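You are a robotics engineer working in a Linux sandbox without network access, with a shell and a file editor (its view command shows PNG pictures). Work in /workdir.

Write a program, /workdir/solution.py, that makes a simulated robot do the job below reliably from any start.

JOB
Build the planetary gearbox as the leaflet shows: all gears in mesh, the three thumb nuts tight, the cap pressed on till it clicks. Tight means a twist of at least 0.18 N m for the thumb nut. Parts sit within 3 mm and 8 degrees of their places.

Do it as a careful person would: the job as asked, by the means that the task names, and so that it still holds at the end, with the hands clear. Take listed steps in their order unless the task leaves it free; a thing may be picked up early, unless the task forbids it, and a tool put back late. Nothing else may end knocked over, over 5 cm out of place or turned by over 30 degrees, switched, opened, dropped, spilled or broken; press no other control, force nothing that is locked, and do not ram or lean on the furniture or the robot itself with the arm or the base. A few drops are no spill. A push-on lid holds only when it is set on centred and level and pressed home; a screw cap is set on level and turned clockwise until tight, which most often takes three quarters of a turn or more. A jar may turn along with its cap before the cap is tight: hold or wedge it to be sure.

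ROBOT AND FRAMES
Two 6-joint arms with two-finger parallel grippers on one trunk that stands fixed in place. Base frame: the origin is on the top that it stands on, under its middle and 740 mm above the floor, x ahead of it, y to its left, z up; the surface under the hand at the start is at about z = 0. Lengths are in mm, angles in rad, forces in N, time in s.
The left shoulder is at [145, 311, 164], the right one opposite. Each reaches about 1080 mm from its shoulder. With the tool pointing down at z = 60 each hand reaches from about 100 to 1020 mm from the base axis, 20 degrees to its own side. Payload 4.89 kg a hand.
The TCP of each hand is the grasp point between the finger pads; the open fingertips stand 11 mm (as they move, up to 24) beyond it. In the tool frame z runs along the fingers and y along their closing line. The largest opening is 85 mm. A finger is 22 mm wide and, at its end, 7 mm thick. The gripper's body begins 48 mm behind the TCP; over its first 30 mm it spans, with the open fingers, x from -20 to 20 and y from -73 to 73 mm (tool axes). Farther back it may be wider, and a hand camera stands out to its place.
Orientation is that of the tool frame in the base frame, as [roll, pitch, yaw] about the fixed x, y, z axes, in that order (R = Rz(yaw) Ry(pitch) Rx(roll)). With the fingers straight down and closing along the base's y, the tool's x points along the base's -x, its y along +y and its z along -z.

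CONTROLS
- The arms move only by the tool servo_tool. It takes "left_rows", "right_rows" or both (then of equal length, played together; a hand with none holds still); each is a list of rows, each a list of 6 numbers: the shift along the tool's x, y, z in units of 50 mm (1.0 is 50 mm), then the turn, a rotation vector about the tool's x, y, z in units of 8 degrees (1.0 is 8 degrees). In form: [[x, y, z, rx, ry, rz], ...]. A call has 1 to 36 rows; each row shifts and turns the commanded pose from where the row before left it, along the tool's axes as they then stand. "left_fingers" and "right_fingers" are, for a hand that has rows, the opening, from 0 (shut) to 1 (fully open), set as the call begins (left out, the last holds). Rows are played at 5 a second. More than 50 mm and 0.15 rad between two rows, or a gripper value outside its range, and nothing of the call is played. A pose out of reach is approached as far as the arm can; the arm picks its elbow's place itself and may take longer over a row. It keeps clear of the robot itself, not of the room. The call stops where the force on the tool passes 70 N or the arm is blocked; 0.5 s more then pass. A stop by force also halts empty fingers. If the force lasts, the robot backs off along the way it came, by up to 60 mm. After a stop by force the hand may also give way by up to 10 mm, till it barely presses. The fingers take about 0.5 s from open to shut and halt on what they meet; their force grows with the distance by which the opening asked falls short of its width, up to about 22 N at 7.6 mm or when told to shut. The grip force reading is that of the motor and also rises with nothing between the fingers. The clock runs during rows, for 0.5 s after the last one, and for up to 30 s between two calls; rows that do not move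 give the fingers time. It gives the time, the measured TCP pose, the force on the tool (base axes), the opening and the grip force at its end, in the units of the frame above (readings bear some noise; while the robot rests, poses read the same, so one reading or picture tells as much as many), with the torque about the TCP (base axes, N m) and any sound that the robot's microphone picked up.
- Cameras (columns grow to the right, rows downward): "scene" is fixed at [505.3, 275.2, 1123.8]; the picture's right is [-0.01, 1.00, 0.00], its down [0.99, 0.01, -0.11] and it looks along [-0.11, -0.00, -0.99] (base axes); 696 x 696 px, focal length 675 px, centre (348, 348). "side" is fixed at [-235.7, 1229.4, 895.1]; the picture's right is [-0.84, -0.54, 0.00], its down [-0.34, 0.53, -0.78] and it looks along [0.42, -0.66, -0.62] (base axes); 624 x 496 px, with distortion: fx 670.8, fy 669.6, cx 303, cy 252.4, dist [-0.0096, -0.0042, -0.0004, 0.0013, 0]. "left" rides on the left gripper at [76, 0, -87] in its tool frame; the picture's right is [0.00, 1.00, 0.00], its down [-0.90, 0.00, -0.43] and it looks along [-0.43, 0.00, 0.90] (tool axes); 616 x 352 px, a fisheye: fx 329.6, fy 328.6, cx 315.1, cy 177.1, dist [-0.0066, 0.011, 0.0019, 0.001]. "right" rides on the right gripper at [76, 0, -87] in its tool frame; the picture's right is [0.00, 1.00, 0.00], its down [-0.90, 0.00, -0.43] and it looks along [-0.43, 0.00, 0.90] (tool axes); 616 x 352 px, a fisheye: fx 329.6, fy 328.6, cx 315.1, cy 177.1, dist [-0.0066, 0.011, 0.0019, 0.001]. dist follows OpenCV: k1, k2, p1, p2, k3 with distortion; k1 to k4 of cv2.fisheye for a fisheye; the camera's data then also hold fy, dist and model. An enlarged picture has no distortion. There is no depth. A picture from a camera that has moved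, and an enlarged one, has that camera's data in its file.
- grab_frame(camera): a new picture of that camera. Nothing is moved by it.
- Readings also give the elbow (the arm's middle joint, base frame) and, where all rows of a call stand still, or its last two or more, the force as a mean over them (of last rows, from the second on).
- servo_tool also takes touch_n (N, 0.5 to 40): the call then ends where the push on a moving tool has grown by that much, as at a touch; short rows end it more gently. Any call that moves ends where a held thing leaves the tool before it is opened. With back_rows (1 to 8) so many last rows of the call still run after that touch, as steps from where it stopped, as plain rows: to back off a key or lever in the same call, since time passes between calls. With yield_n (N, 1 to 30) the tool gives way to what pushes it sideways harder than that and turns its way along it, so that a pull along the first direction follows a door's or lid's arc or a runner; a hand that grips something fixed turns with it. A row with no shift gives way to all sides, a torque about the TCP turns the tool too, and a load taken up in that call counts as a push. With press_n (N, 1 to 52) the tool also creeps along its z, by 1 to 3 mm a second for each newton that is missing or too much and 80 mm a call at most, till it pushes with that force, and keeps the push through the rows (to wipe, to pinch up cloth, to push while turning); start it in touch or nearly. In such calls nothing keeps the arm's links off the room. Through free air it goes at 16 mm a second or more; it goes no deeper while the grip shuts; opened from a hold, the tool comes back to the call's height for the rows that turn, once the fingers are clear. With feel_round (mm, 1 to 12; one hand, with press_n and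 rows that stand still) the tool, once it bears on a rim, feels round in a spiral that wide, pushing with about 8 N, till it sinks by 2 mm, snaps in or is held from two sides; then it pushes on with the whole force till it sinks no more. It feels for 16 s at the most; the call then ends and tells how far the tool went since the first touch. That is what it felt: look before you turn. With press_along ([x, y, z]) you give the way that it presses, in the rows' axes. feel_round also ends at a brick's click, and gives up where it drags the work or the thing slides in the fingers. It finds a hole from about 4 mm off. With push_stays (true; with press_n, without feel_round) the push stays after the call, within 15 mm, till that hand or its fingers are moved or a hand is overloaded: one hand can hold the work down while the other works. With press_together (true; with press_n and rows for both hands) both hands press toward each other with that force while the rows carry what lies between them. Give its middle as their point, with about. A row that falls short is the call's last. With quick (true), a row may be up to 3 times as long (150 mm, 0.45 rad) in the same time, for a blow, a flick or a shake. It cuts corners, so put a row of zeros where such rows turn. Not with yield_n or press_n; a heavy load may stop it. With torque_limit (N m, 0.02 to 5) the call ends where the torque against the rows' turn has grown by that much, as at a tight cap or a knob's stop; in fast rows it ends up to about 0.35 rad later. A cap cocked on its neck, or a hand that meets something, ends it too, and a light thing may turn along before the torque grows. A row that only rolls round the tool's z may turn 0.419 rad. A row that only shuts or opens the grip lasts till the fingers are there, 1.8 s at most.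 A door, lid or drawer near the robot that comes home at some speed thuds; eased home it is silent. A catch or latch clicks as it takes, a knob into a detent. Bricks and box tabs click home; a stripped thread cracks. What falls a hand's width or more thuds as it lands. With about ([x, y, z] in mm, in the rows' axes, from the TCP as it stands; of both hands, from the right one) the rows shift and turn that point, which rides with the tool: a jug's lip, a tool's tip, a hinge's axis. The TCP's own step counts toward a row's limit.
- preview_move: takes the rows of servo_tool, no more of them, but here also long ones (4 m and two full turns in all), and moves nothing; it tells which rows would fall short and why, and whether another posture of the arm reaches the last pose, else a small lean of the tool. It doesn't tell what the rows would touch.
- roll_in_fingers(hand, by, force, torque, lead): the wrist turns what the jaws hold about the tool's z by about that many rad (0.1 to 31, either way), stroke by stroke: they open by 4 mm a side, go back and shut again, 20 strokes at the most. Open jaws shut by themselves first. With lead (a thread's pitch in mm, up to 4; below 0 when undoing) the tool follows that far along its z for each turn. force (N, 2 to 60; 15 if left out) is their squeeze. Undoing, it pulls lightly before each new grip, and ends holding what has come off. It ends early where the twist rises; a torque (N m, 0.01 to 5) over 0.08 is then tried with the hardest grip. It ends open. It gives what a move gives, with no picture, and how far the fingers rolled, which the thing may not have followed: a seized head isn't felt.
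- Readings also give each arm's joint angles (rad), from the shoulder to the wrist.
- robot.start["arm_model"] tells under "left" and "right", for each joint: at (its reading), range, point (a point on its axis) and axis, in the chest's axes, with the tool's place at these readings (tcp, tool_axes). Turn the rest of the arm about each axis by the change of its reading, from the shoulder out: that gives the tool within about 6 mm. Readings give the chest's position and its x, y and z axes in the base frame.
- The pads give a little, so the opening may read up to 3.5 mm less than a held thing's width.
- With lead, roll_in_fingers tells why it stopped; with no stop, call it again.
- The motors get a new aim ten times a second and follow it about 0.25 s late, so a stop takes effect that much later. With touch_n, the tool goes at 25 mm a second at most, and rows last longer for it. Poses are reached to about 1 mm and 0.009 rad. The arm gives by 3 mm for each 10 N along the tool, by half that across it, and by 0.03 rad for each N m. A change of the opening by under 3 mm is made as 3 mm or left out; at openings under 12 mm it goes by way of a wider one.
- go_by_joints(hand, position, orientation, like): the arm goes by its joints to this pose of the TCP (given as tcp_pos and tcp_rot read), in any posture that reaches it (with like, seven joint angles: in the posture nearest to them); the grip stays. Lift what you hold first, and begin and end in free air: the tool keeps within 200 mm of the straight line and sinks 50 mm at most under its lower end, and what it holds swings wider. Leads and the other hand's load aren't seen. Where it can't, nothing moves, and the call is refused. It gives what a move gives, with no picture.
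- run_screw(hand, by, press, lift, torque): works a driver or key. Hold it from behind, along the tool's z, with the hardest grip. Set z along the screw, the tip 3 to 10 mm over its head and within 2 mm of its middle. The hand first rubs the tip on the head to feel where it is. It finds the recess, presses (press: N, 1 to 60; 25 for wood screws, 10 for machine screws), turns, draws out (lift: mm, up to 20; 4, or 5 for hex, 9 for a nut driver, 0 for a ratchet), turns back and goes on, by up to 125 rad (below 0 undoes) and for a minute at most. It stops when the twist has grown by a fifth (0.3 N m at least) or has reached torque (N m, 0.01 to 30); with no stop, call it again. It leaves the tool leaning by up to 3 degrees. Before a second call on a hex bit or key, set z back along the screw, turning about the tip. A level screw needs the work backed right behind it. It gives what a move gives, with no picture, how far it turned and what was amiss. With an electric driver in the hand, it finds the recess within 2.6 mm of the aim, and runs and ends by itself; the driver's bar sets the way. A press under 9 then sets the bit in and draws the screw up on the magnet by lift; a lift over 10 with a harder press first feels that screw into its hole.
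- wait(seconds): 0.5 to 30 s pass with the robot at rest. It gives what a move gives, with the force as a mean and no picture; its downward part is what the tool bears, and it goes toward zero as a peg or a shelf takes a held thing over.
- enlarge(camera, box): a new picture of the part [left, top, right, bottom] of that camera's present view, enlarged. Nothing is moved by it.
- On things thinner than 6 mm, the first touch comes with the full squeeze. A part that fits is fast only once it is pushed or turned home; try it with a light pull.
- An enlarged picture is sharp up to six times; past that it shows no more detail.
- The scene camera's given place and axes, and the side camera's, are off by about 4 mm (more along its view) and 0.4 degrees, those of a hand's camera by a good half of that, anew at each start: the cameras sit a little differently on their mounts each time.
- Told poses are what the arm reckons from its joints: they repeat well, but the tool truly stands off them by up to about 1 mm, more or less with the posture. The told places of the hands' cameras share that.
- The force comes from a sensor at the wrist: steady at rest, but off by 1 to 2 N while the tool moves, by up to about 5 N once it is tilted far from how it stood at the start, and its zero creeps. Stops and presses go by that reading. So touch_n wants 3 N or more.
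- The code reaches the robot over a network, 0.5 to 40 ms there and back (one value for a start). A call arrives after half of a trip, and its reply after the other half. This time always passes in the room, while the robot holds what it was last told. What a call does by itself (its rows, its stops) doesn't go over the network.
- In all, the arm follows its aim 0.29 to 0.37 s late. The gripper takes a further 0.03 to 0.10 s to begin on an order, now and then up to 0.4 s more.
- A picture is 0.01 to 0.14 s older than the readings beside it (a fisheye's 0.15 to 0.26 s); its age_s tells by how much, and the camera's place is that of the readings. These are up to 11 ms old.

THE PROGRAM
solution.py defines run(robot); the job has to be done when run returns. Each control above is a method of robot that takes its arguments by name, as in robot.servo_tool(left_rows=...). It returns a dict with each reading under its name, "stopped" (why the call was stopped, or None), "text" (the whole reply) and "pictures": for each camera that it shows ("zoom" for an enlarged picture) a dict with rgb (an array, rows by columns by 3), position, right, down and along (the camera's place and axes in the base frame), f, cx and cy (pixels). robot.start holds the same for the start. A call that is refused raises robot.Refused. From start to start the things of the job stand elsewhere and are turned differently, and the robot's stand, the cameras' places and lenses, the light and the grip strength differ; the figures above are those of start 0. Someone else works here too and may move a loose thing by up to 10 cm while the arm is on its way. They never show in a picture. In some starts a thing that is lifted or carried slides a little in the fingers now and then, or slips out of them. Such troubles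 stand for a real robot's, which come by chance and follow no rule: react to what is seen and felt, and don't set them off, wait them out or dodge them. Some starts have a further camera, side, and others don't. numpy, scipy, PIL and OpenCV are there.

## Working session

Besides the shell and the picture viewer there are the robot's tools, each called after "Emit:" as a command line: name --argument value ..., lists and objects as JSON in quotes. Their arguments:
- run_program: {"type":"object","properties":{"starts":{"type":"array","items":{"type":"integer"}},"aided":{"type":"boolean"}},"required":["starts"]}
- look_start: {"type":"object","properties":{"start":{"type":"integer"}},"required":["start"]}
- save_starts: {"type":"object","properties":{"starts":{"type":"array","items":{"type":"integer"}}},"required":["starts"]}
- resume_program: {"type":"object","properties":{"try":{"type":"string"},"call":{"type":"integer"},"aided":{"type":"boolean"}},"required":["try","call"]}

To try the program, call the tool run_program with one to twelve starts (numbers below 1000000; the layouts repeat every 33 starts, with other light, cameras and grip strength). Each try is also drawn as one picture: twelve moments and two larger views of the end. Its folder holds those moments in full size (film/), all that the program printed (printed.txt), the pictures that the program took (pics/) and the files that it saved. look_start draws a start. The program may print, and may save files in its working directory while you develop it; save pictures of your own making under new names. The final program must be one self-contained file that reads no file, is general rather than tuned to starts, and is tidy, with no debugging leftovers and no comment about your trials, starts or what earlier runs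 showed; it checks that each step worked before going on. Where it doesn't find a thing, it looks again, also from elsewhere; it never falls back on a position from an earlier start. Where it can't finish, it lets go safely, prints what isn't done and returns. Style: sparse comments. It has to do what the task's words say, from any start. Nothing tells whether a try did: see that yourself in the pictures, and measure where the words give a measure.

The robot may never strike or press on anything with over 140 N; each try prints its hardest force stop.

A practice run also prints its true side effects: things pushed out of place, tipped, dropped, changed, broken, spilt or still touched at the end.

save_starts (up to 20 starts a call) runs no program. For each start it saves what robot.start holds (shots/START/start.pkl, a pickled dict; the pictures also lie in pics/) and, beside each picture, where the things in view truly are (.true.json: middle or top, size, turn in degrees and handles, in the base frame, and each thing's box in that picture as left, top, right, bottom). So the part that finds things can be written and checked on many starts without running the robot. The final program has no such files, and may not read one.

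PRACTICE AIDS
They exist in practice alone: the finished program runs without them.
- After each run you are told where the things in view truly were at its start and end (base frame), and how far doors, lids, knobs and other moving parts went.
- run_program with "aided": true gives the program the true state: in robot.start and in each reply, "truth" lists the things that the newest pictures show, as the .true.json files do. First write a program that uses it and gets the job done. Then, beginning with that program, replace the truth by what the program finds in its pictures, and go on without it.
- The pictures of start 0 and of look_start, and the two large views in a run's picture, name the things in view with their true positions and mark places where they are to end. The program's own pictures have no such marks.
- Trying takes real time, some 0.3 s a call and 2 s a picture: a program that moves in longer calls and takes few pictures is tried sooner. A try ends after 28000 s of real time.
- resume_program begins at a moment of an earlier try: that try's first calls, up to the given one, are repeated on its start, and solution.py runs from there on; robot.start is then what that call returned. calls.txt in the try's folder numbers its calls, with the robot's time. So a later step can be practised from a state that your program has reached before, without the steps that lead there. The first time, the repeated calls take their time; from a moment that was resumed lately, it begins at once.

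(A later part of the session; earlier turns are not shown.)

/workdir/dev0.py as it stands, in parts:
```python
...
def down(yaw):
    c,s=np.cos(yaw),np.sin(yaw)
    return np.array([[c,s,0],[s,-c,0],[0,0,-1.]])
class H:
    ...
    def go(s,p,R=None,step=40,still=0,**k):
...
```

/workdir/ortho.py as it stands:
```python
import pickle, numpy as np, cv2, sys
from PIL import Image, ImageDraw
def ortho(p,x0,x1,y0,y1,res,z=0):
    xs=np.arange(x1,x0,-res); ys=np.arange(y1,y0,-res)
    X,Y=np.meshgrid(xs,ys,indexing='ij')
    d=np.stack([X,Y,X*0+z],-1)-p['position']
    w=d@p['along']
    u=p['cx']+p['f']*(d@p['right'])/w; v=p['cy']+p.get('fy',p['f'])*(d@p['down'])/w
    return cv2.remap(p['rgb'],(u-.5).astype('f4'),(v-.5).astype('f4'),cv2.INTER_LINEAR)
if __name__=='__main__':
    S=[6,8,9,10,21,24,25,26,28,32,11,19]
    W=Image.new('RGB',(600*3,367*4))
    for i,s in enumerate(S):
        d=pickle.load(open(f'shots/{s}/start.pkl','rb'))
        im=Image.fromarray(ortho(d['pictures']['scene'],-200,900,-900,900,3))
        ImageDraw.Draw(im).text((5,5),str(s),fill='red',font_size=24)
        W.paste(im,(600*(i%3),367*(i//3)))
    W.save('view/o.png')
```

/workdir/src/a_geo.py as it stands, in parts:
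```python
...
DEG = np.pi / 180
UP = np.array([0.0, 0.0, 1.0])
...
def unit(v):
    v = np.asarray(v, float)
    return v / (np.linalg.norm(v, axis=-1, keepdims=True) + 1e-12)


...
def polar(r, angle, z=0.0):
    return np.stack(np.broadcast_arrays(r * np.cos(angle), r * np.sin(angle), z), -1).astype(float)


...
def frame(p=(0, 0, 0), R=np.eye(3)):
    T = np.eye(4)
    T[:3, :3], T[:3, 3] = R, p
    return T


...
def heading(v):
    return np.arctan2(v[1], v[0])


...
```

View /workdir/view/m.png

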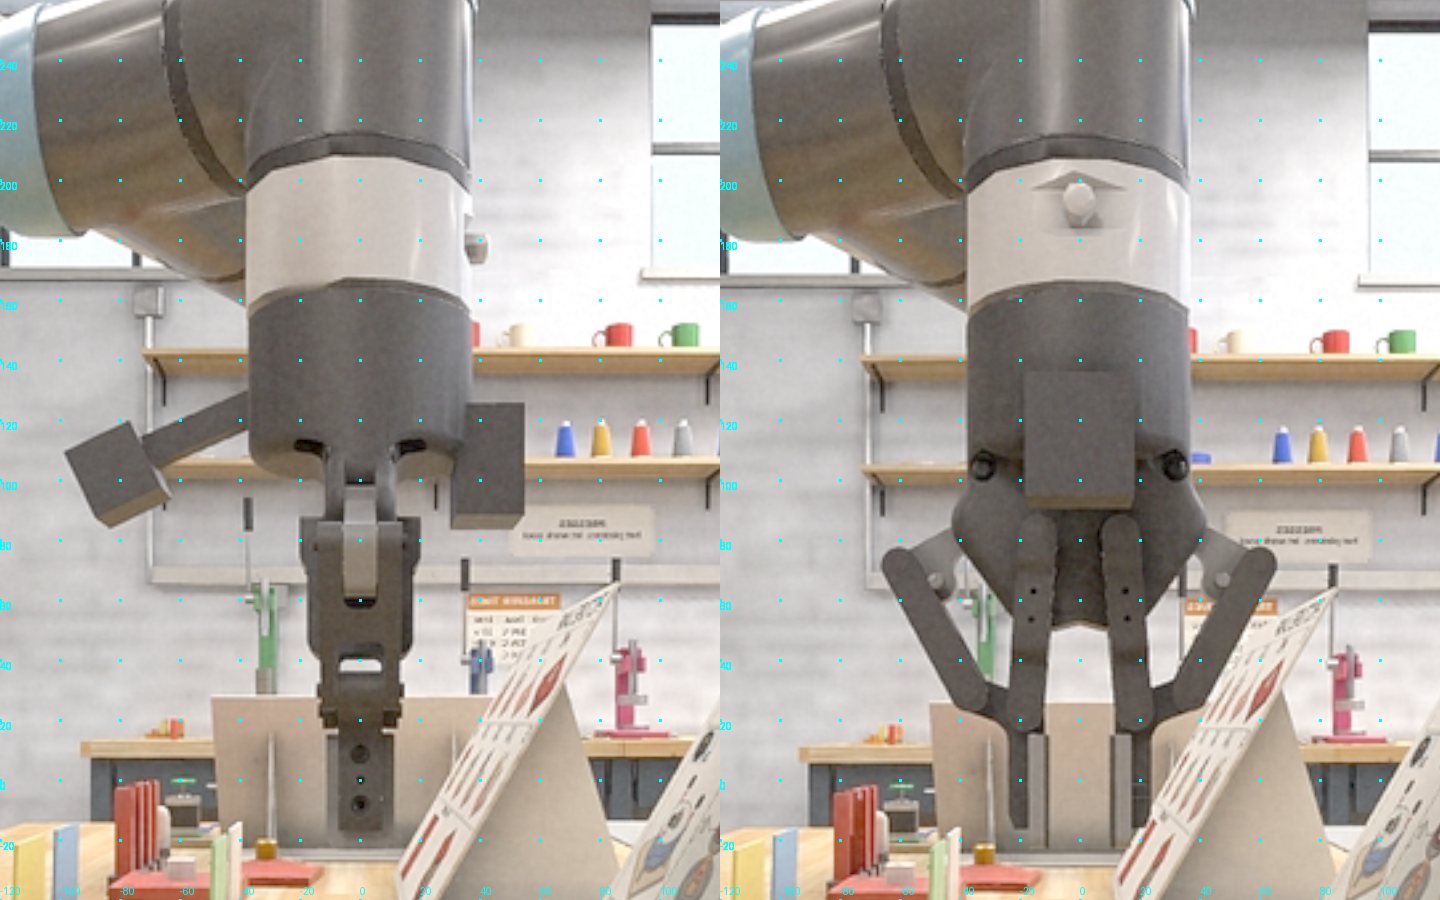

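```bash
cd /workdir
cat > probe.py <<'EOF'
import sys,re
def run(robot):
    sys.stdout=open('log.txt','w')
    np.set_printoptions(precision=2,suppress=True,linewidth=200)
    L,R=H(robot,'left'),H(robot,'right')
    data=[]
    for h,y in ((L,450),(R,-450)):
        h.go([h.p[0],h.p[1],400]); h.go([400,y,400],fingers=36)
    pol=lambda r,a,z=0:np.array([r*np.cos(a),r*np.sin(a),z])
    def pv(tag,h,path):
        rows=[];p,Rc=h.p,h.R
        for q,Rq in path:
            rows.append([float(x) for x in (*(Rc.T@(np.array(q)-p)/50),*(Rot.from_matrix(Rc.T@Rq).as_rotvec()/np.radians(8)))]); p,Rc=np.array(q),Rq
        try: t=robot.preview_move(**{h.n+'_rows':rows})['text']
        except robot.Refused as e: t='REF '+str(e)
        o=R if h is L else L
        data.append((tag,h.n,path,(o.p,o.R),t))
    rng=np.random.default_rng(0); U=rng.uniform
    B=np.array([60,420,0.])
    for i in range(70):
        z=U(25,330) if i%2 else U(25,140); yaw=np.radians(U(60,360)); tilt=Rot.from_rotvec(pol(rng.choice([0,0,.26,.5]),U(0,6.3))).as_matrix(); Rq=tilt@down(yaw)
        pv('own',L,[([450,420,300],down((np.pi+yaw)/2)),([450,420,z],Rq)]+[([380-7*k,420,z],Rq) for k in range(33)])
    for i in range(70):
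        z=U(25,330) if i%2 else U(25,80); yaw=np.radians(U(-30,270)); Rq=down(yaw); a=U(-1.2,1.6)
        pv('mast',L,[([300,150,300],down((np.pi+yaw)/2)),([300,0,z],Rq)]+[(pol(170-5*k,a,z),Rq) for k in range(33)])
    for ang in (0,40,80,120,150):
        L.go(B+pol(520,np.radians(ang-20),400),down(np.pi+np.radians(ang-20)));L.go(B+pol(520,np.radians(ang),400),down(np.pi+np.radians(ang)))
        for i in range(24):
            z=U(25,250) if i%2 else U(25,80); yaw=np.radians(U(100,390)); Rq=down(yaw); a=U(-1.4,.2)
            pv('other',R,[([350,-100,300],down((np.pi+yaw)/2)),([350,150,z],Rq)]+[(B+pol(330-7.5*k,a,z),Rq) for k in range(33)])
        robot.grab_frame(camera='scene')
    pickle.dump(data,open('cal.pkl','wb'))
    sys.stdout.flush()
EOF
cat dev0.py probe.py > solution.py
```

```text
(no output)
```

Emit:
run_program --starts '[26]'

```text
start 26: the program ran to its end; ended at 35 s after 279 calls; force stops 0; side effects: sample leaflet was pushed out of place; picture: runs/009_start26/film.png
truly, at the start (base frame, mm): gearbox base middle [320.0, -100.0, 54.0], turned -90.0 degrees; ring gear middle [282.0, 81.0, 12.0], turned -84.0 degrees; ring gear middle [221.0, 264.0, 12.0], turned -89.0 degrees; output carrier middle [407.0, -224.0, 24.0], turned 7.0 degrees; middle carrier middle [488.0, -54.0, 20.0], turned 68.0 degrees; planet gear middle [330.0, -361.0, 9.0], turned -113.0 degrees; planet gear middle [550.0, -470.0, 9.0], turned -1.0 degrees; planet gear middle [362.0, -450.0, 9.0], turned -120.0 degrees; planet gear middle [93.0, -295.0, 9.0], turned 13.0 degrees; planet gear middle [226.0, -429.0, 9.0], turned 125.0 degrees; planet gear middle [204.0, -511.0, 9.0], turned 174.0 degrees; sun gear middle [502.0, -264.0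, 28.0], turned -37.0 degrees; gearbox lid middle [447.0, 117.0, 8.0], turned -27.0 degrees; ball bearing middle [415.0, 311.0, 4.0], turned 136.0 degrees; ball bearing middle [631.0, 206.0, 4.0], turned 73.0 degrees; gearbox crank middle [100.0, -539.0, 16.0], turned 12.0 degrees
truly, at the end (base frame, mm): gearbox base middle [320.0, -100.0, 54.0], turned -90.0 degrees; ring gear middle [282.0, 81.0, 12.0], turned -84.0 degrees; ring gear middle [221.0, 264.0, 12.0], turned -89.0 degrees; output carrier middle [407.0, -224.0, 24.0], turned 7.0 degrees; middle carrier middle [488.0, -54.0, 20.0], turned 68.0 degrees; planet gear middle [330.0, -361.0, 9.0], turned -113.0 degrees; planet gear middle [550.0, -470.0, 9.0], turned -1.0 degrees; planet gear middle [362.0, -450.0, 9.0], turned -120.0 degrees; planet gear middle [93.0, -295.0, 9.0], turned 13.0 degrees; planet gear middle [226.0, -429.0, 9.0], turned 125.0 degrees; planet gear middle [204.0, -511.0, 9.0], turned 174.0 degrees; sun gear middle [502.0, -264.0, 28.0], turned -37.0 degrees; gearbox lid middle [447.0, 117.0, 8.0], turned -27.0 degrees; ball bearing middle [415.0, 311.0, 4.0], turned 136.0 degrees; ball bearing middle [631.0, 206.0, 4.0], turned 73.0 degrees; gearbox crank middle [100.0, -539.0, 16.0], turned 12.0 degrees
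```

View /workdir/runs/009_start26/film.png

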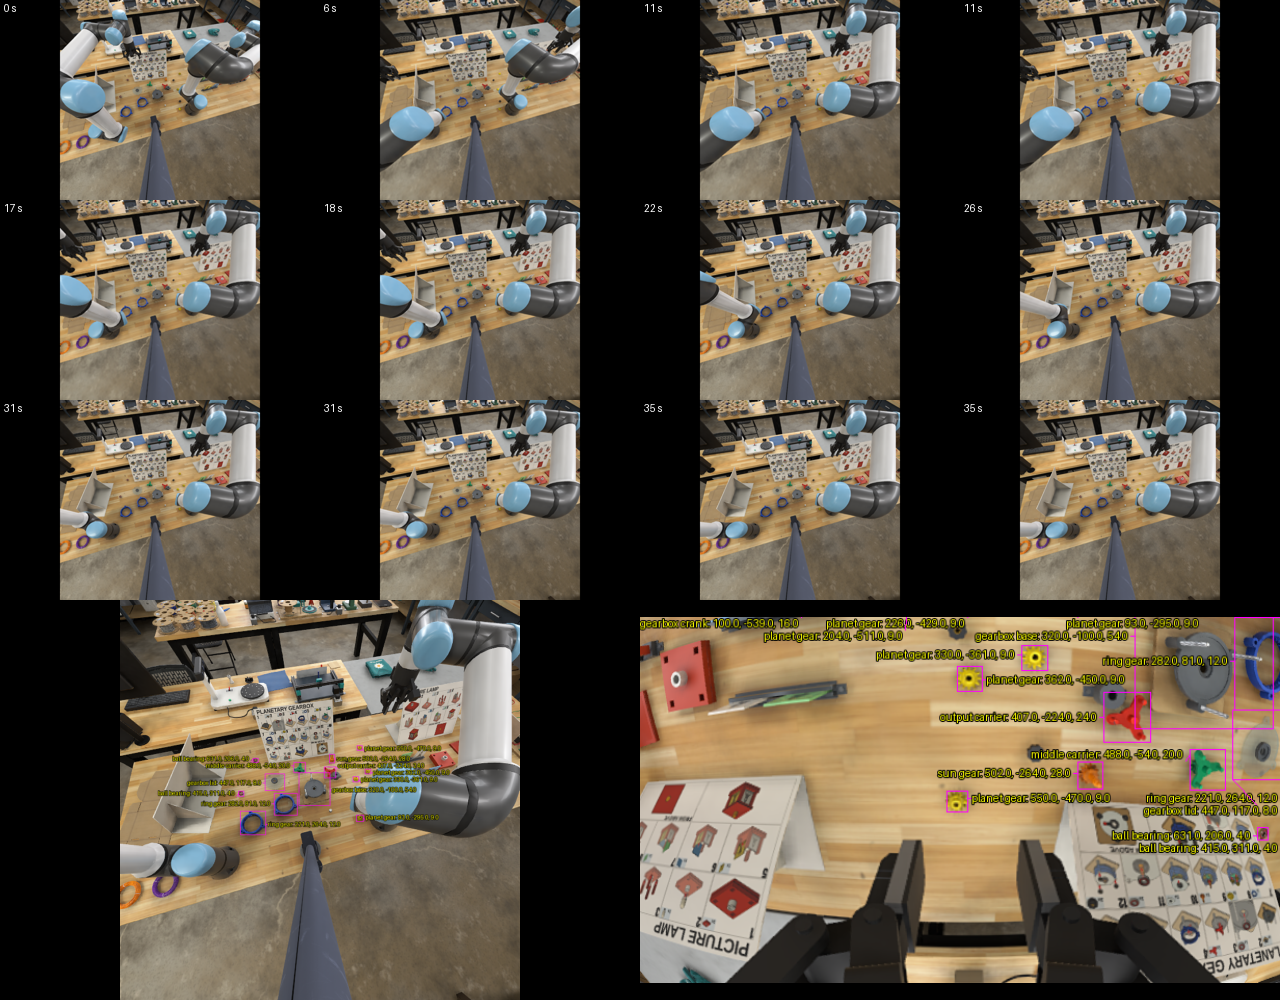

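```bash
cd /workdir && cut -c1-200 runs/009_start26/log.txt; ls runs/009_start26/film
```

```text
go [559.5  39.8 400. ] err [-0.4 -0.2  0. ] [-0.   -0.11  0.  ] n 2 dt 1.03 clock 1.1 F [ 0.3 -1.1 -0.2] w 85.2 None
go [400. 450. 400.] err [-0.7 -0.3 -0.3] [-0.17  0.11 -0.01] n 12 dt 2.38 clock 4.3 F [ 0.1 -0.4 -0.1] w 36.0 None
go [ 340.5 -748.5  400. ] err [-0.1  0.4 -0.2] [-0.11  0.    0.  ] n 3 dt 0.94 clock 5.6 F [-0.4 -0.2 -0.4] w 85.2 None
go [ 400. -450.  400.] err [-0.8 -0.2  0.9] [ 0.11 -0.   -0.  ] n 8 dt 2.80 clock 7.9 F [ 0.2 -0.4  0.1] w 36.4 None
go [548.64 242.15 400.  ] err [ 0.26  0.25 -1.  ] [ 0.5  -0.06  0.31] n 7 dt 1.55 clock 15.0 F [ 0.  -0.1 -0.4] w 36.0 None
go [580. 420. 400.] err [ 0.8  0.1 -0.1] [-0.32  0.   -0.09] n 5 dt 1.41 clock 16.8 F [ 0.6 -0.5  0.3] w 36.0 None
go [548.64 597.85 400.  ] err [ 1.06  0.15 -0.3 ] [-0.07 -0.08 -0.49] n 5 dt 1.27 clock 19.4 F [ 0.1 -0.7  0. ] w 36.0 None
go [458.34 754.25 400.  ] err [-1.44 -0.25  0.4 ] [0.16 0.13 0.43] n 5 dt 1.21 clock 21.1 F [0.3 0.1 0. ] w 36.0 None
go [320.   870.33 400.  ] err [ 0.1  -0.63  0.6 ] [-0.26 -0.22 -0.21] n 5 dt 1.71 clock 23.7 F [ 0.  -0.3 -0.2] w 36.0 None
go [150.3 932.1 400. ] err [-0.3  0.4  0.6] [ 0.06  0.32 -0.1 ] n 5 dt 1.81 clock 25.4 F [ 0.2 -0.9 -0.3] w 36.0 None
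go [-30.3 932.1 400. ] err [ 0.5 -0.9 -0.1] [ 0.24 -0.05 -0.1 ] n 5 dt 3.17 clock 28.1 F [-0.1 -0.3 -0.1] w 36.0 None
go [-200.    870.33  400.  ] err [ 0.3  -0.63  0.  ] [ 0.02 -0.03  0.41] n 5 dt 2.50 clock 29.9 F [ 0.7 -0.5  0.3] w 36.0 None
go [-274.25  818.34  400.  ] err [-0.05 -0.24  0.3 ] [-0.15 -0.08 -0.08] n 3 dt 1.12 clock 32.2 F [ 0.2 -0.3  0.1] w 36.0 None
go [-390.33  680.    400.  ] err [-0.57 -0.2   0.4 ] [ 0.11  0.   -0.14] n 5 dt 1.57 clock 34.0 F [ 0.   0.2 -0.2] w 36.0 None
00_0s.png
01_6s.png
02_11s.png
03_11s.png
04_17s.png
05_18s.png
06_22s.png
07_26s.png
08_31s.png
09_31s.png
10_35s.png
11_35s.png
```

```bash
cd /workdir && cat > t.py <<'EOF'
from ortho import *
for k,S in enumerate((range(0,17),range(17,33))):
    W=Image.new('RGB',(500*4,275*5))
    for i,s in enumerate(S):
        d=pickle.load(open(f'shots/{s}/start.pkl','rb'))
        im=Image.fromarray(ortho(d['pictures']['scene'],-200,900,-1000,1000,4))
        ImageDraw.Draw(im).text((5,5),str(s),fill='red',font_size=24)
        W.paste(im,(500*(i%4),275*(i//4)))
    W.save(f'view/o{k}.png')
EOF
python3 t.py
```

```text
(no output)
```

View /workdir/view/o0.png

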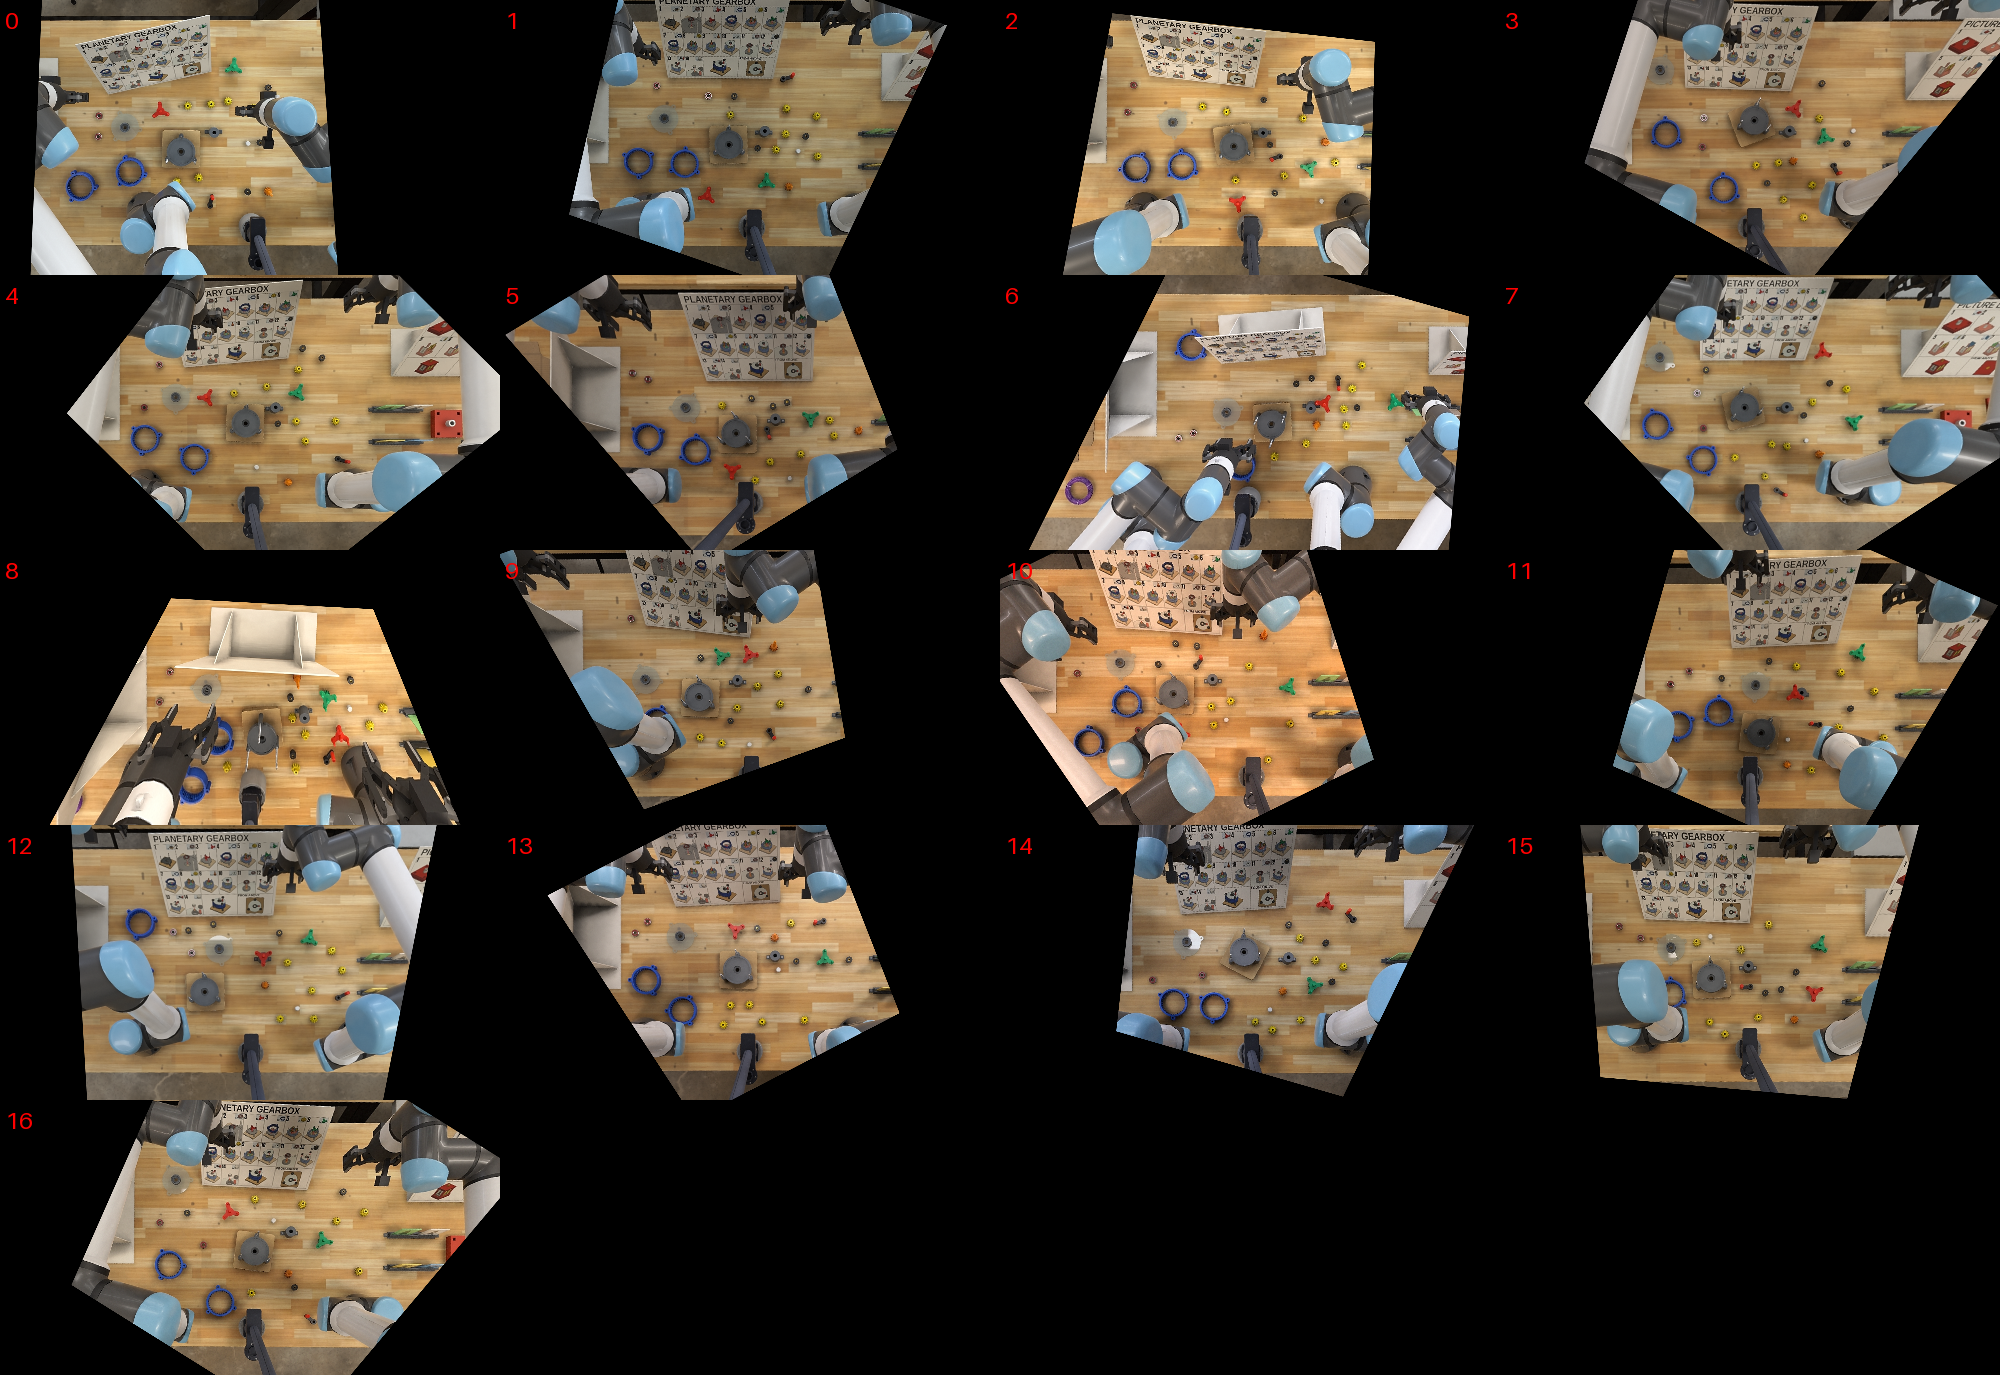

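View /workdir/view/o1.png

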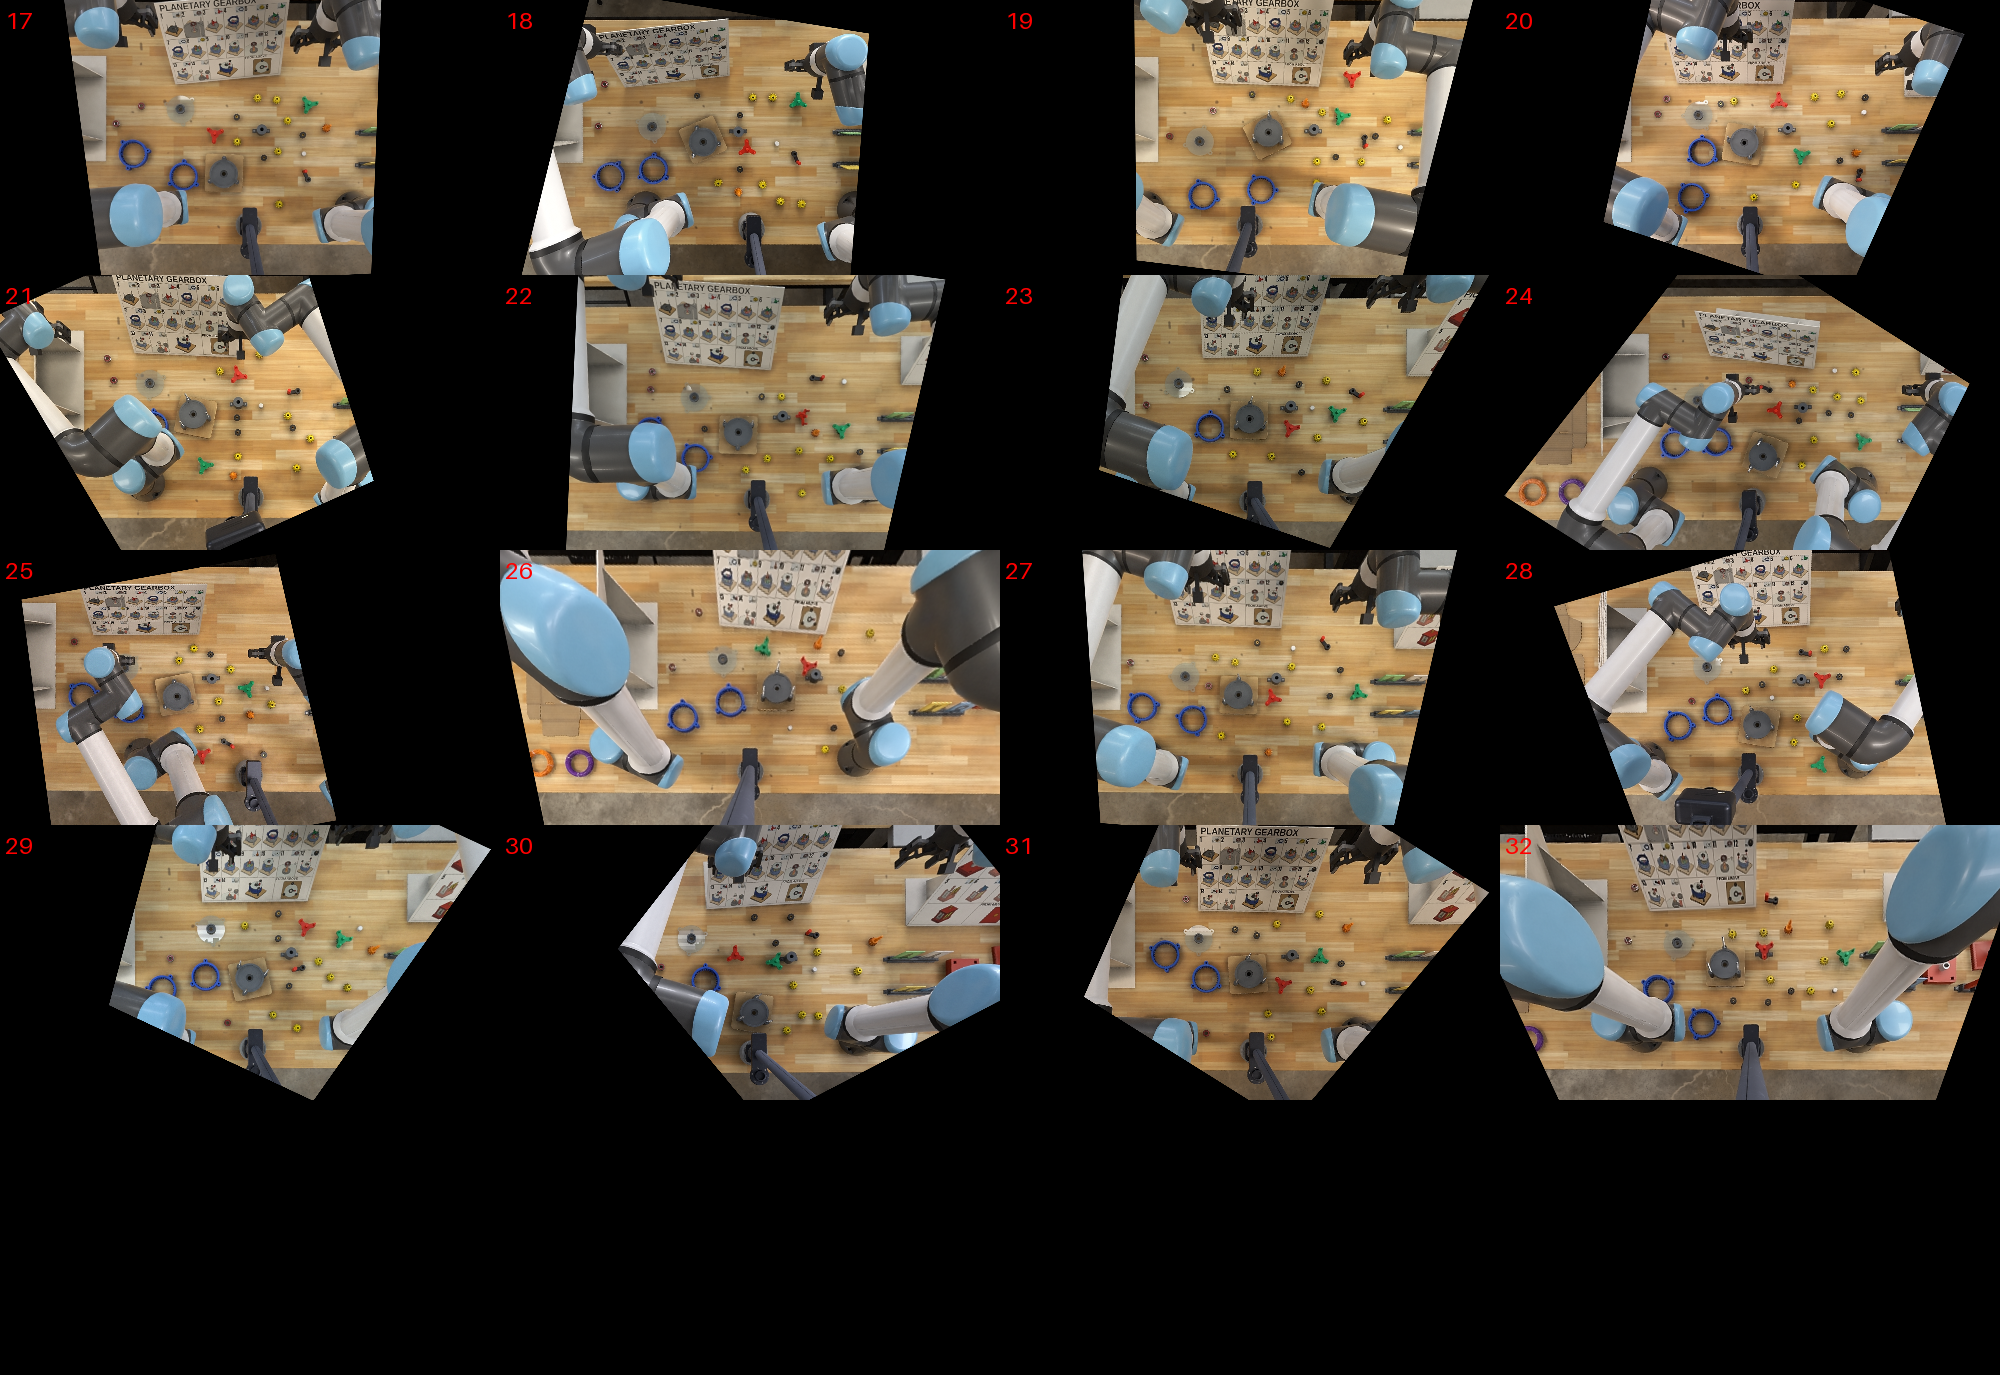

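```bash
cd /workdir && cat > src/e_reach.py <<'EOF'


# ---------------------------------------------------------------- where the arms can go

def tip_length(opening):
    return float(np.interp(opening, [0, 20, 40, 55, 70, 85], [23.7, 23.9, 22.4, 20.1, 16.4, 10.9]))


def hand_boxes(opening):
    """The gripper and its camera as boxes (low corner, high corner) in the tool frame; fingers first."""
    a, t = opening / 2, tip_length(opening)
    finger = [((-11, a, t - 38), (11, a + 7, t)), ((-7.5, a, t - 44), (7.5, a + 14, t - 6.5)),
              ((-13.5, a, t - 60), (13.5, a + 35, t - 44)), ((-19, 0.8 * a, t - 75), (19, 0.7 * a + 47, t - 58))]
    mirrored = [((x0, -y1, z0), (x1, -y0, z1)) for (x0, y0, z0), (x1, y1, z1) in finger]
    knuckle = 64 + 0.22 * a
    return np.array([*finger, *mirrored, ((-20, -knuckle, -90), (20, knuckle, t - 73)),
                     ((-55, -25, -125), (0, 25, -83)), ((0, -25, -125), (98, 25, -83))], float)


def box_gap(poses, boxes, balls):
    """For each tool pose, the least distance of the boxes from the balls (x, y, z, radius)."""
    if not balls.size:
        return np.full(len(poses), 1e3)
    local = ((balls[..., :3] - poses[:, None, :3, 3]) @ poses[:, :3, :3]).astype('f4')
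    least = np.inf
    for low, high in boxes.astype('f4'):
        x, y, z = np.moveaxis(np.maximum(low - local, local - high), -1, 0)
        outside = np.sqrt(x.clip(0) ** 2 + y.clip(0) ** 2 + z.clip(0) ** 2)
        least = np.minimum(least, outside + np.maximum(np.maximum(x, y), z).clip(None, 0))
    return (least - balls[..., 3]).min(1)


def ball_gap(a, b):
    if not b.size:
        return np.full(len(a), 1e3)
    p, q = a[..., :3], b[..., :3]
    square = (p * p).sum(-1)[..., None] + (q * q).sum(-1)[..., None, :] - 2 * p @ np.swapaxes(q, -1, -2)
    return (np.sqrt(square.clip(0)) - a[..., 3:] - b[..., None, :, 3]).min((1, 2))


def capsule(a, b, radius, count):
    a, b = np.broadcast_arrays(np.asarray(a, float), b)
    centres = np.linspace(a, b, count, axis=-2)
    return np.concatenate([centres, np.full((*centres.shape[:-1], 1), radius)], -1)


MAST = np.vstack([capsule((0, 0, 0), (0, 0, 60), 48, 3), capsule((12, 0, 85), (-80, 0, 85), 42, 3),
                  capsule((-40, 0, 100), (-125, 0, 840), 30, 18), capsule((-120, -40, 850), (-120, 40, 850), 70, 2)])


class Posture:
    """The arm's links, as balls, for a batch of tool poses."""

    def __init__(self, foot, poses):
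        side = -np.sign(foot[1])
        tool_x, tool_z, tcp = poses[:, :3, 0], poses[:, :3, 2], poses[:, :3, 3]
        wrist = tcp - 242 * tool_z
        offset = (wrist - foot).T
        self.heading = heading(offset) - side * np.arcsin(134 / np.hypot(*offset[:2]).clip(134))
        ahead, left = polar(1, self.heading), polar(1, self.heading + np.pi / 2)
        axis = unit(np.cross(tool_z, left))
        inward, hip, knee = side * left, foot + 164 * UP, wrist - 100 * axis
        out, rise = ((knee - hip) * ahead).sum(1), knee[:, 2] - hip[2]
        span = np.hypot(out, rise)
        lean = np.arctan2(out, rise) - np.arccos(((425 ** 2 - 392 ** 2 + span ** 2) / (850 * span)).clip(-1, 1))
        elbow = hip + 425 * (ahead * np.sin(lean)[:, None] + UP * np.cos(lean)[:, None])
        self.roll = np.arctan2((np.cross(axis, tool_x) * tool_z).sum(1), -(axis * tool_x).sum(1))
        self.joint_room = np.minimum.reduce([812 - span, span - 122, (172 * DEG - abs(self.roll)) * 200,
                                             (0.97 - abs((tool_z * left).sum(1))) * 300])
        self.upper = np.concatenate([
            capsule(foot + 0 * ahead, foot + 30 * UP, 76, 2), capsule(foot + 70 * UP + 0 * ahead, hip + 20 * UP, 66, 4),
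            capsule(hip + 50 * inward, hip + 158 * inward, 68, 4),
            capsule(hip + 138 * inward, elbow + 138 * inward, 48, 11)], 1)
        self.middle = np.concatenate([
            capsule(elbow + 7 * inward, elbow + 158 * inward, 68, 5),
            capsule(elbow + 7 * inward, knee - 127 * inward, 42, 10)], 1)
        self.lower = np.concatenate([
            capsule(knee - 148 * inward, knee, 44, 6), capsule(knee - 20 * axis, wrist, 44, 5),
            capsule(wrist - 20 * tool_z, tcp - 115 * tool_z, 41, 6)], 1)
        self.balls = np.concatenate([self.upper, self.middle, self.lower], 1)
        self.poses = poses

    def own_gap(self, boxes):
        return np.minimum(ball_gap(self.lower, self.upper), box_gap(self.poses, boxes, self.upper))

    def gap(self, boxes, balls):
        return np.minimum(ball_gap(self.balls[:, 6:], balls), box_gap(self.poses, boxes, balls))
EOF
cat > t.py <<'EOF'
exec(open('src/a_geo.py').read()+open('src/e_reach.py').read())
import pickle,re,collections
np.set_printoptions(precision=0,suppress=True,linewidth=200)
D=pickle.load(open('runs/009_start26/cal.pkl','rb'))
F={'left':np.array([60,420,0.]),'right':np.array([60,-420,0.])}
B=hand_boxes(36); out=collections.defaultdict(list)
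def which(a,b):
    g=np.linalg.norm(a[:,None,:3]-b[None,:,:3],axis=2)-a[:,None,3]-b[None,:,3]; i,j=np.unravel_index(g.argmin(),g.shape); return g.min(),int(i),int(j)
for tag,n,path,o,t in D:
    P=np.array([frame(*p) for p in path]); po=Posture(F[n],P)
    m=re.search(r'\(row (\d+): ([^;]*)',t)
    oth=np.vstack([MAST,Posture(F['left' if n=='right' else 'right'],frame(*o)[None]).balls[0]])
    g=np.minimum(po.own_gap(B),po.gap(B,oth))
    if not m: out[tag,'free'].append(round(g.min())); continue
    k=int(m[1])-1
    if k<2: continue
    if 'meet' not in m[2]: out[tag,m[2][:22]].append(round(po.joint_room[k])); continue
    tgt=po.upper[k] if tag=='own' else oth
    gb,i,j=which(po.lower[k] if tag=='own' else po.balls[k],tgt)
    gx=[(box_gap(P[k:k+1],B[b:b+1],tgt[q:q+1])[0],b,q) for b in range(len(B)) for q in range(len(tgt))]; gx=min(gx)
    if gb<gx[0]: out[tag,'ball',i,j].append(round(gb))
    else: out[tag,'box',gx[1],gx[2]].append(round(gx[0]))
for k in sorted(out,key=str): print(k,sorted(out[k]))
print(len(MAST))
EOF
python3 t.py
```

```text
('mast', 'box', 0, 3) [-22, -14, -1]
('mast', 'box', 10, 12) [-16]
('mast', 'box', 10, 13) [-27]
('mast', 'box', 10, 3) [-18, -14, -7, -6, -6, 3]
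('mast', 'box', 10, 7) [-24, -22, -11, 4, 4, 9, 11]
('mast', 'box', 2, 3) [-19, -9]
('mast', 'box', 3, 10) [-8]
('mast', 'box', 3, 2) [-4]
('mast', 'box', 3, 3) [-20, -7, -6, -4, -3]
('mast', 'box', 6, 3) [-25, -21, -18]
('mast', 'box', 7, 3) [-30, -29, -24, -22, -14, -13, -7]
('mast', 'box', 8, 10) [-11, -8]
('mast', 'box', 8, 11) [-14, -7, -7]
('mast', 'box', 8, 13) [-14, -12]
('mast', 'box', 8, 3) [-33, -31, -29, -29, -28, -27, -20, -20, -6]
('mast', 'box', 8, 40) [13]
('mast', 'box', 8, 8) [-10]
('mast', 'box', 8, 9) [-25, -10, -1, 1]
('mast', 'box', 9, 10) [0, 1, 3]
('mast', 'box', 9, 11) [-4, 3]
('mast', 'box', 9, 12) [-10]
('mast', 'box', 9, 35) [14]
('mast', 'box', 9, 7) [-9]
('mast', 'free') [-5, -3, 0]
('other', 'ball', 41, 39) [2]
('other', 'ball', 41, 41) [-7, -2]
('other', 'ball', 42, 39) [-4, -3, 3, 5]
('other', 'ball', 42, 40) [-9, 1]
('other', 'box', 10, 30) [-6, -6, -5, -1]
('other', 'box', 10, 31) [-9, -1]
('other', 'box', 10, 32) [-14, -6, -5, 6]
('other', 'box', 10, 33) [-13, -12, -8, -3]
('other', 'box', 10, 34) [-6, -2]
('other', 'box', 10, 35) [-27, -20, -17, -14, -12, -10, -6, 4, 14]
('other', 'box', 10, 38) [14]
('other', 'box', 10, 39) [0]
('other', 'box', 2, 31) [-9, 3]
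('other', 'box', 3, 31) [5]
('other', 'box', 3, 35) [5, 6]
('other', 'box', 6, 31) [-5, 5]
('other', 'box', 7, 35) [-7, 15]
('other', 'box', 8, 29) [6, 6, 8, 8, 9]
('other', 'box', 8, 30) [-2, -2, -2, 8]
('other', 'box', 8, 32) [0, 2]
('other', 'box', 8, 33) [-11, -5, -1, 5, 11]
('other', 'box', 8, 34) [-3]
('other', 'box', 8, 35) [-25, -20, -14, -13, -11, -10, -10, -8, -4, -4, -1, 1, 5, 6, 8]
('other', 'box', 8, 39) [2, 9, 11]
('other', 'box', 9, 30) [-5, 5]
('other', 'box', 9, 31) [-2, 1, 1]
('other', 'box', 9, 32) [5, 7]
('other', 'box', 9, 34) [1]
('other', 'box', 9, 35) [-18, -15, -12, -11, -3, 5, 9]
('other', 'box', 9, 38) [18]
('other', 'box', 9, 39) [6]
('other', 'box', 9, 40) [7, 12]
('other', 'free') [5, 10, 16]
('other', 'joint 3 at its end (1 ') [-94, -53, -49, -47, -42, -40, -40, -35, -32, -30, -27, -25, -24, -22, -18, -13, -13, -10]
('own', "the arm can't take tha") [51]
('own', 'ball', 0, 5) [22, 22, 23, 23, 24]
('own', 'ball', 6, 8) [-41, 14, 16, 16, 19, 19, 20, 20, 21, 25]
('own', 'box', 0, 6) [8]
('own', 'box', 0, 8) [20, 24]
('own', 'box', 1, 9) [9]
('own', 'box', 10, 7) [-10, -8, 0, 1, 17]
('own', 'box', 10, 8) [-6, 2, 5]
('own', 'box', 10, 9) [-10, -10, -6, 1, 4, 10]
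('own', 'box', 3, 9) [-8]
('own', 'box', 4, 9) [4, 13, 21]
('own', 'box', 5, 8) [6]
('own', 'box', 6, 8) [10]
('own', 'box', 6, 9) [4]
('own', 'box', 8, 6) [19]
('own', 'box', 8, 7) [-13, -2, 18, 19]
('own', 'box', 8, 8) [2, 2, 3, 3, 12, 12]
('own', 'box', 8, 9) [-8, -5, -1, -1, 4, 5, 5, 7, 8, 13, 21]
('own', 'box', 9, 8) [7, 7]
('own', 'free') [-67, 1, 17, 20, 63]
26
```

```bash
cd /workdir && cat > t2.py <<'EOF'
import pickle,re,collections
src=open('src/a_geo.py').read()+open('src/e_reach.py').read()
src=src.replace("capsule((0, 0, 0), (0, 0, 60), 48, 3), capsule((12, 0, 85), (-80, 0, 85), 42, 3)","capsule((0, 0, 0), (0, 0, X[0]), X[1], 3), capsule((X[2], 0, X[3]), (-80, 0, X[3]), X[4], 4)")
src=src.replace("capsule((-40, 0, 100), (-125, 0, 840), 30, 18)","capsule((X[5], 0, 100), (X[6], 0, 840), X[7], 28)")
src=src.replace("foot + 30 * UP, 76, 2), capsule(foot + 70 * UP + 0 * ahead, hip + 20 * UP, 66, 4)","foot + X[8] * UP, X[9], 2), capsule(foot + 70 * UP + 0 * ahead, hip + X[10] * UP, X[11], 4)")
src=src.replace("hip + 158 * inward, 68, 4","hip + X[12] * inward, X[13], 4").replace("inward, 48, 11","inward, X[14], 11")
import numpy as np
np.set_printoptions(precision=0,suppress=True,linewidth=200)
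x0=np.array([60,48,12,85,42,-40,-125,30,30,76,20,66,158,68,48,10,20.])
X=x0;exec(src)
D=pickle.load(open('runs/009_start26/cal.pkl','rb'))
F={'left':np.array([60,420,0.]),'right':np.array([60,-420,0.])}
B=hand_boxes(36); G=collections.defaultdict(list)
for tag,n,path,o,t in D:
    m=re.search(r'\(row (\d+): ([^;]*); short by ([\d.]+)',t)
    if m and int(m[1])>3 and 'meet' in m[2]:
        k=int(m[1])-1; a,b=np.array(path[k-1][0],float),np.array(path[k][0],float)
        G[tag,n,tuple(frame(*o).ravel())].append(frame(b+unit(a-b)*float(m[3]),path[k][1]))
def res(x,sp=False):
    global X; X=x; exec(src,globals()); r={}
    for (tag,n,o),P in G.items():
        po=Posture(F[n],np.array(P))
        oth=np.vstack([MAST,Posture(F['left' if n=='right' else 'right'],np.reshape(o,(1,4,4))).balls[0]])
        r.setdefault(tag,[]).extend(np.minimum.reduce([ball_gap(po.lower,po.upper)-x[16],box_gap(po.poses,B,po.upper)-x[15],po.gap(B,oth)]))
    return r if sp else np.r_[np.concatenate(list(r.values())),(x-x0)*.15]
x=least_squares(res,x0,loss='soft_l1',f_scale=3,diff_step=1e-2).x
print(x)
for k,v in res(x,True).items(): print(k,np.sort(v))
EOF
python3 t2.py
```

```text
[  19.   56.   -8.   94.   26.   57. -115.  -14.   30.   76.   18.   75.  145.   72.   58.    7.   20.]
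own [-39. -38. -34. -15. -15. -13. -12. -10.  -9.  -8.  -8.  -6.  -5.  -5.  -4.  -4.  -4.  -3.  -3.  -3.  -3.  -3.  -2.  -2.  -1.  -1.  -1.  -0.   0.   0.   0.   0.   0.   0.   0.   0.   0.   1.   1.
   1.   1.   1.   1.   1.   1.   2.   2.   2.   2.   2.   4.   4.   4.   4.   4.   5.   5.   5.   6.   6.   6.   7.   7.]
mast [-15.  -9.  -7.  -5.  -5.  -5.  -4.  -4.  -4.  -4.  -4.  -3.  -3.  -3.  -3.  -2.  -2.  -2.  -2.  -2.  -2.  -2.  -1.  -1.  -1.  -1.  -1.  -0.  -0.   0.   0.   0.   0.   0.   0.   0.   1.   1.   1.
   1.   1.   1.   2.   2.   2.   2.   2.   3.   4.   4.   5.   5.   5.   6.   6.   7.   7.   9.  10.  10.  10.  14.  14.  17.  26.]
other [-14. -12. -12. -11. -11. -10. -10.  -9.  -9.  -8.  -8.  -8.  -7.  -7.  -7.  -7.  -7.  -7.  -7.  -7.  -6.  -5.  -5.  -5.  -5.  -5.  -4.  -4.  -4.  -4.  -3.  -3.  -3.  -3.  -2.  -2.  -2.  -2.  -2.
  -2.  -2.  -1.  -1.  -1.  -1.  -1.  -1.  -0.  -0.   0.   0.   1.   1.   1.   1.   1.   1.   2.   2.   2.   2.   2.   2.   2.   3.   3.   3.   3.   3.   3.   3.   3.   3.   4.   4.   5.   5.   5.
   6.   6.   6.   6.   7.   7.   7.   7.   8.   8.   8.  10.  10.  10.  13.  14.  15.  17.  17.  18.  24.]
```

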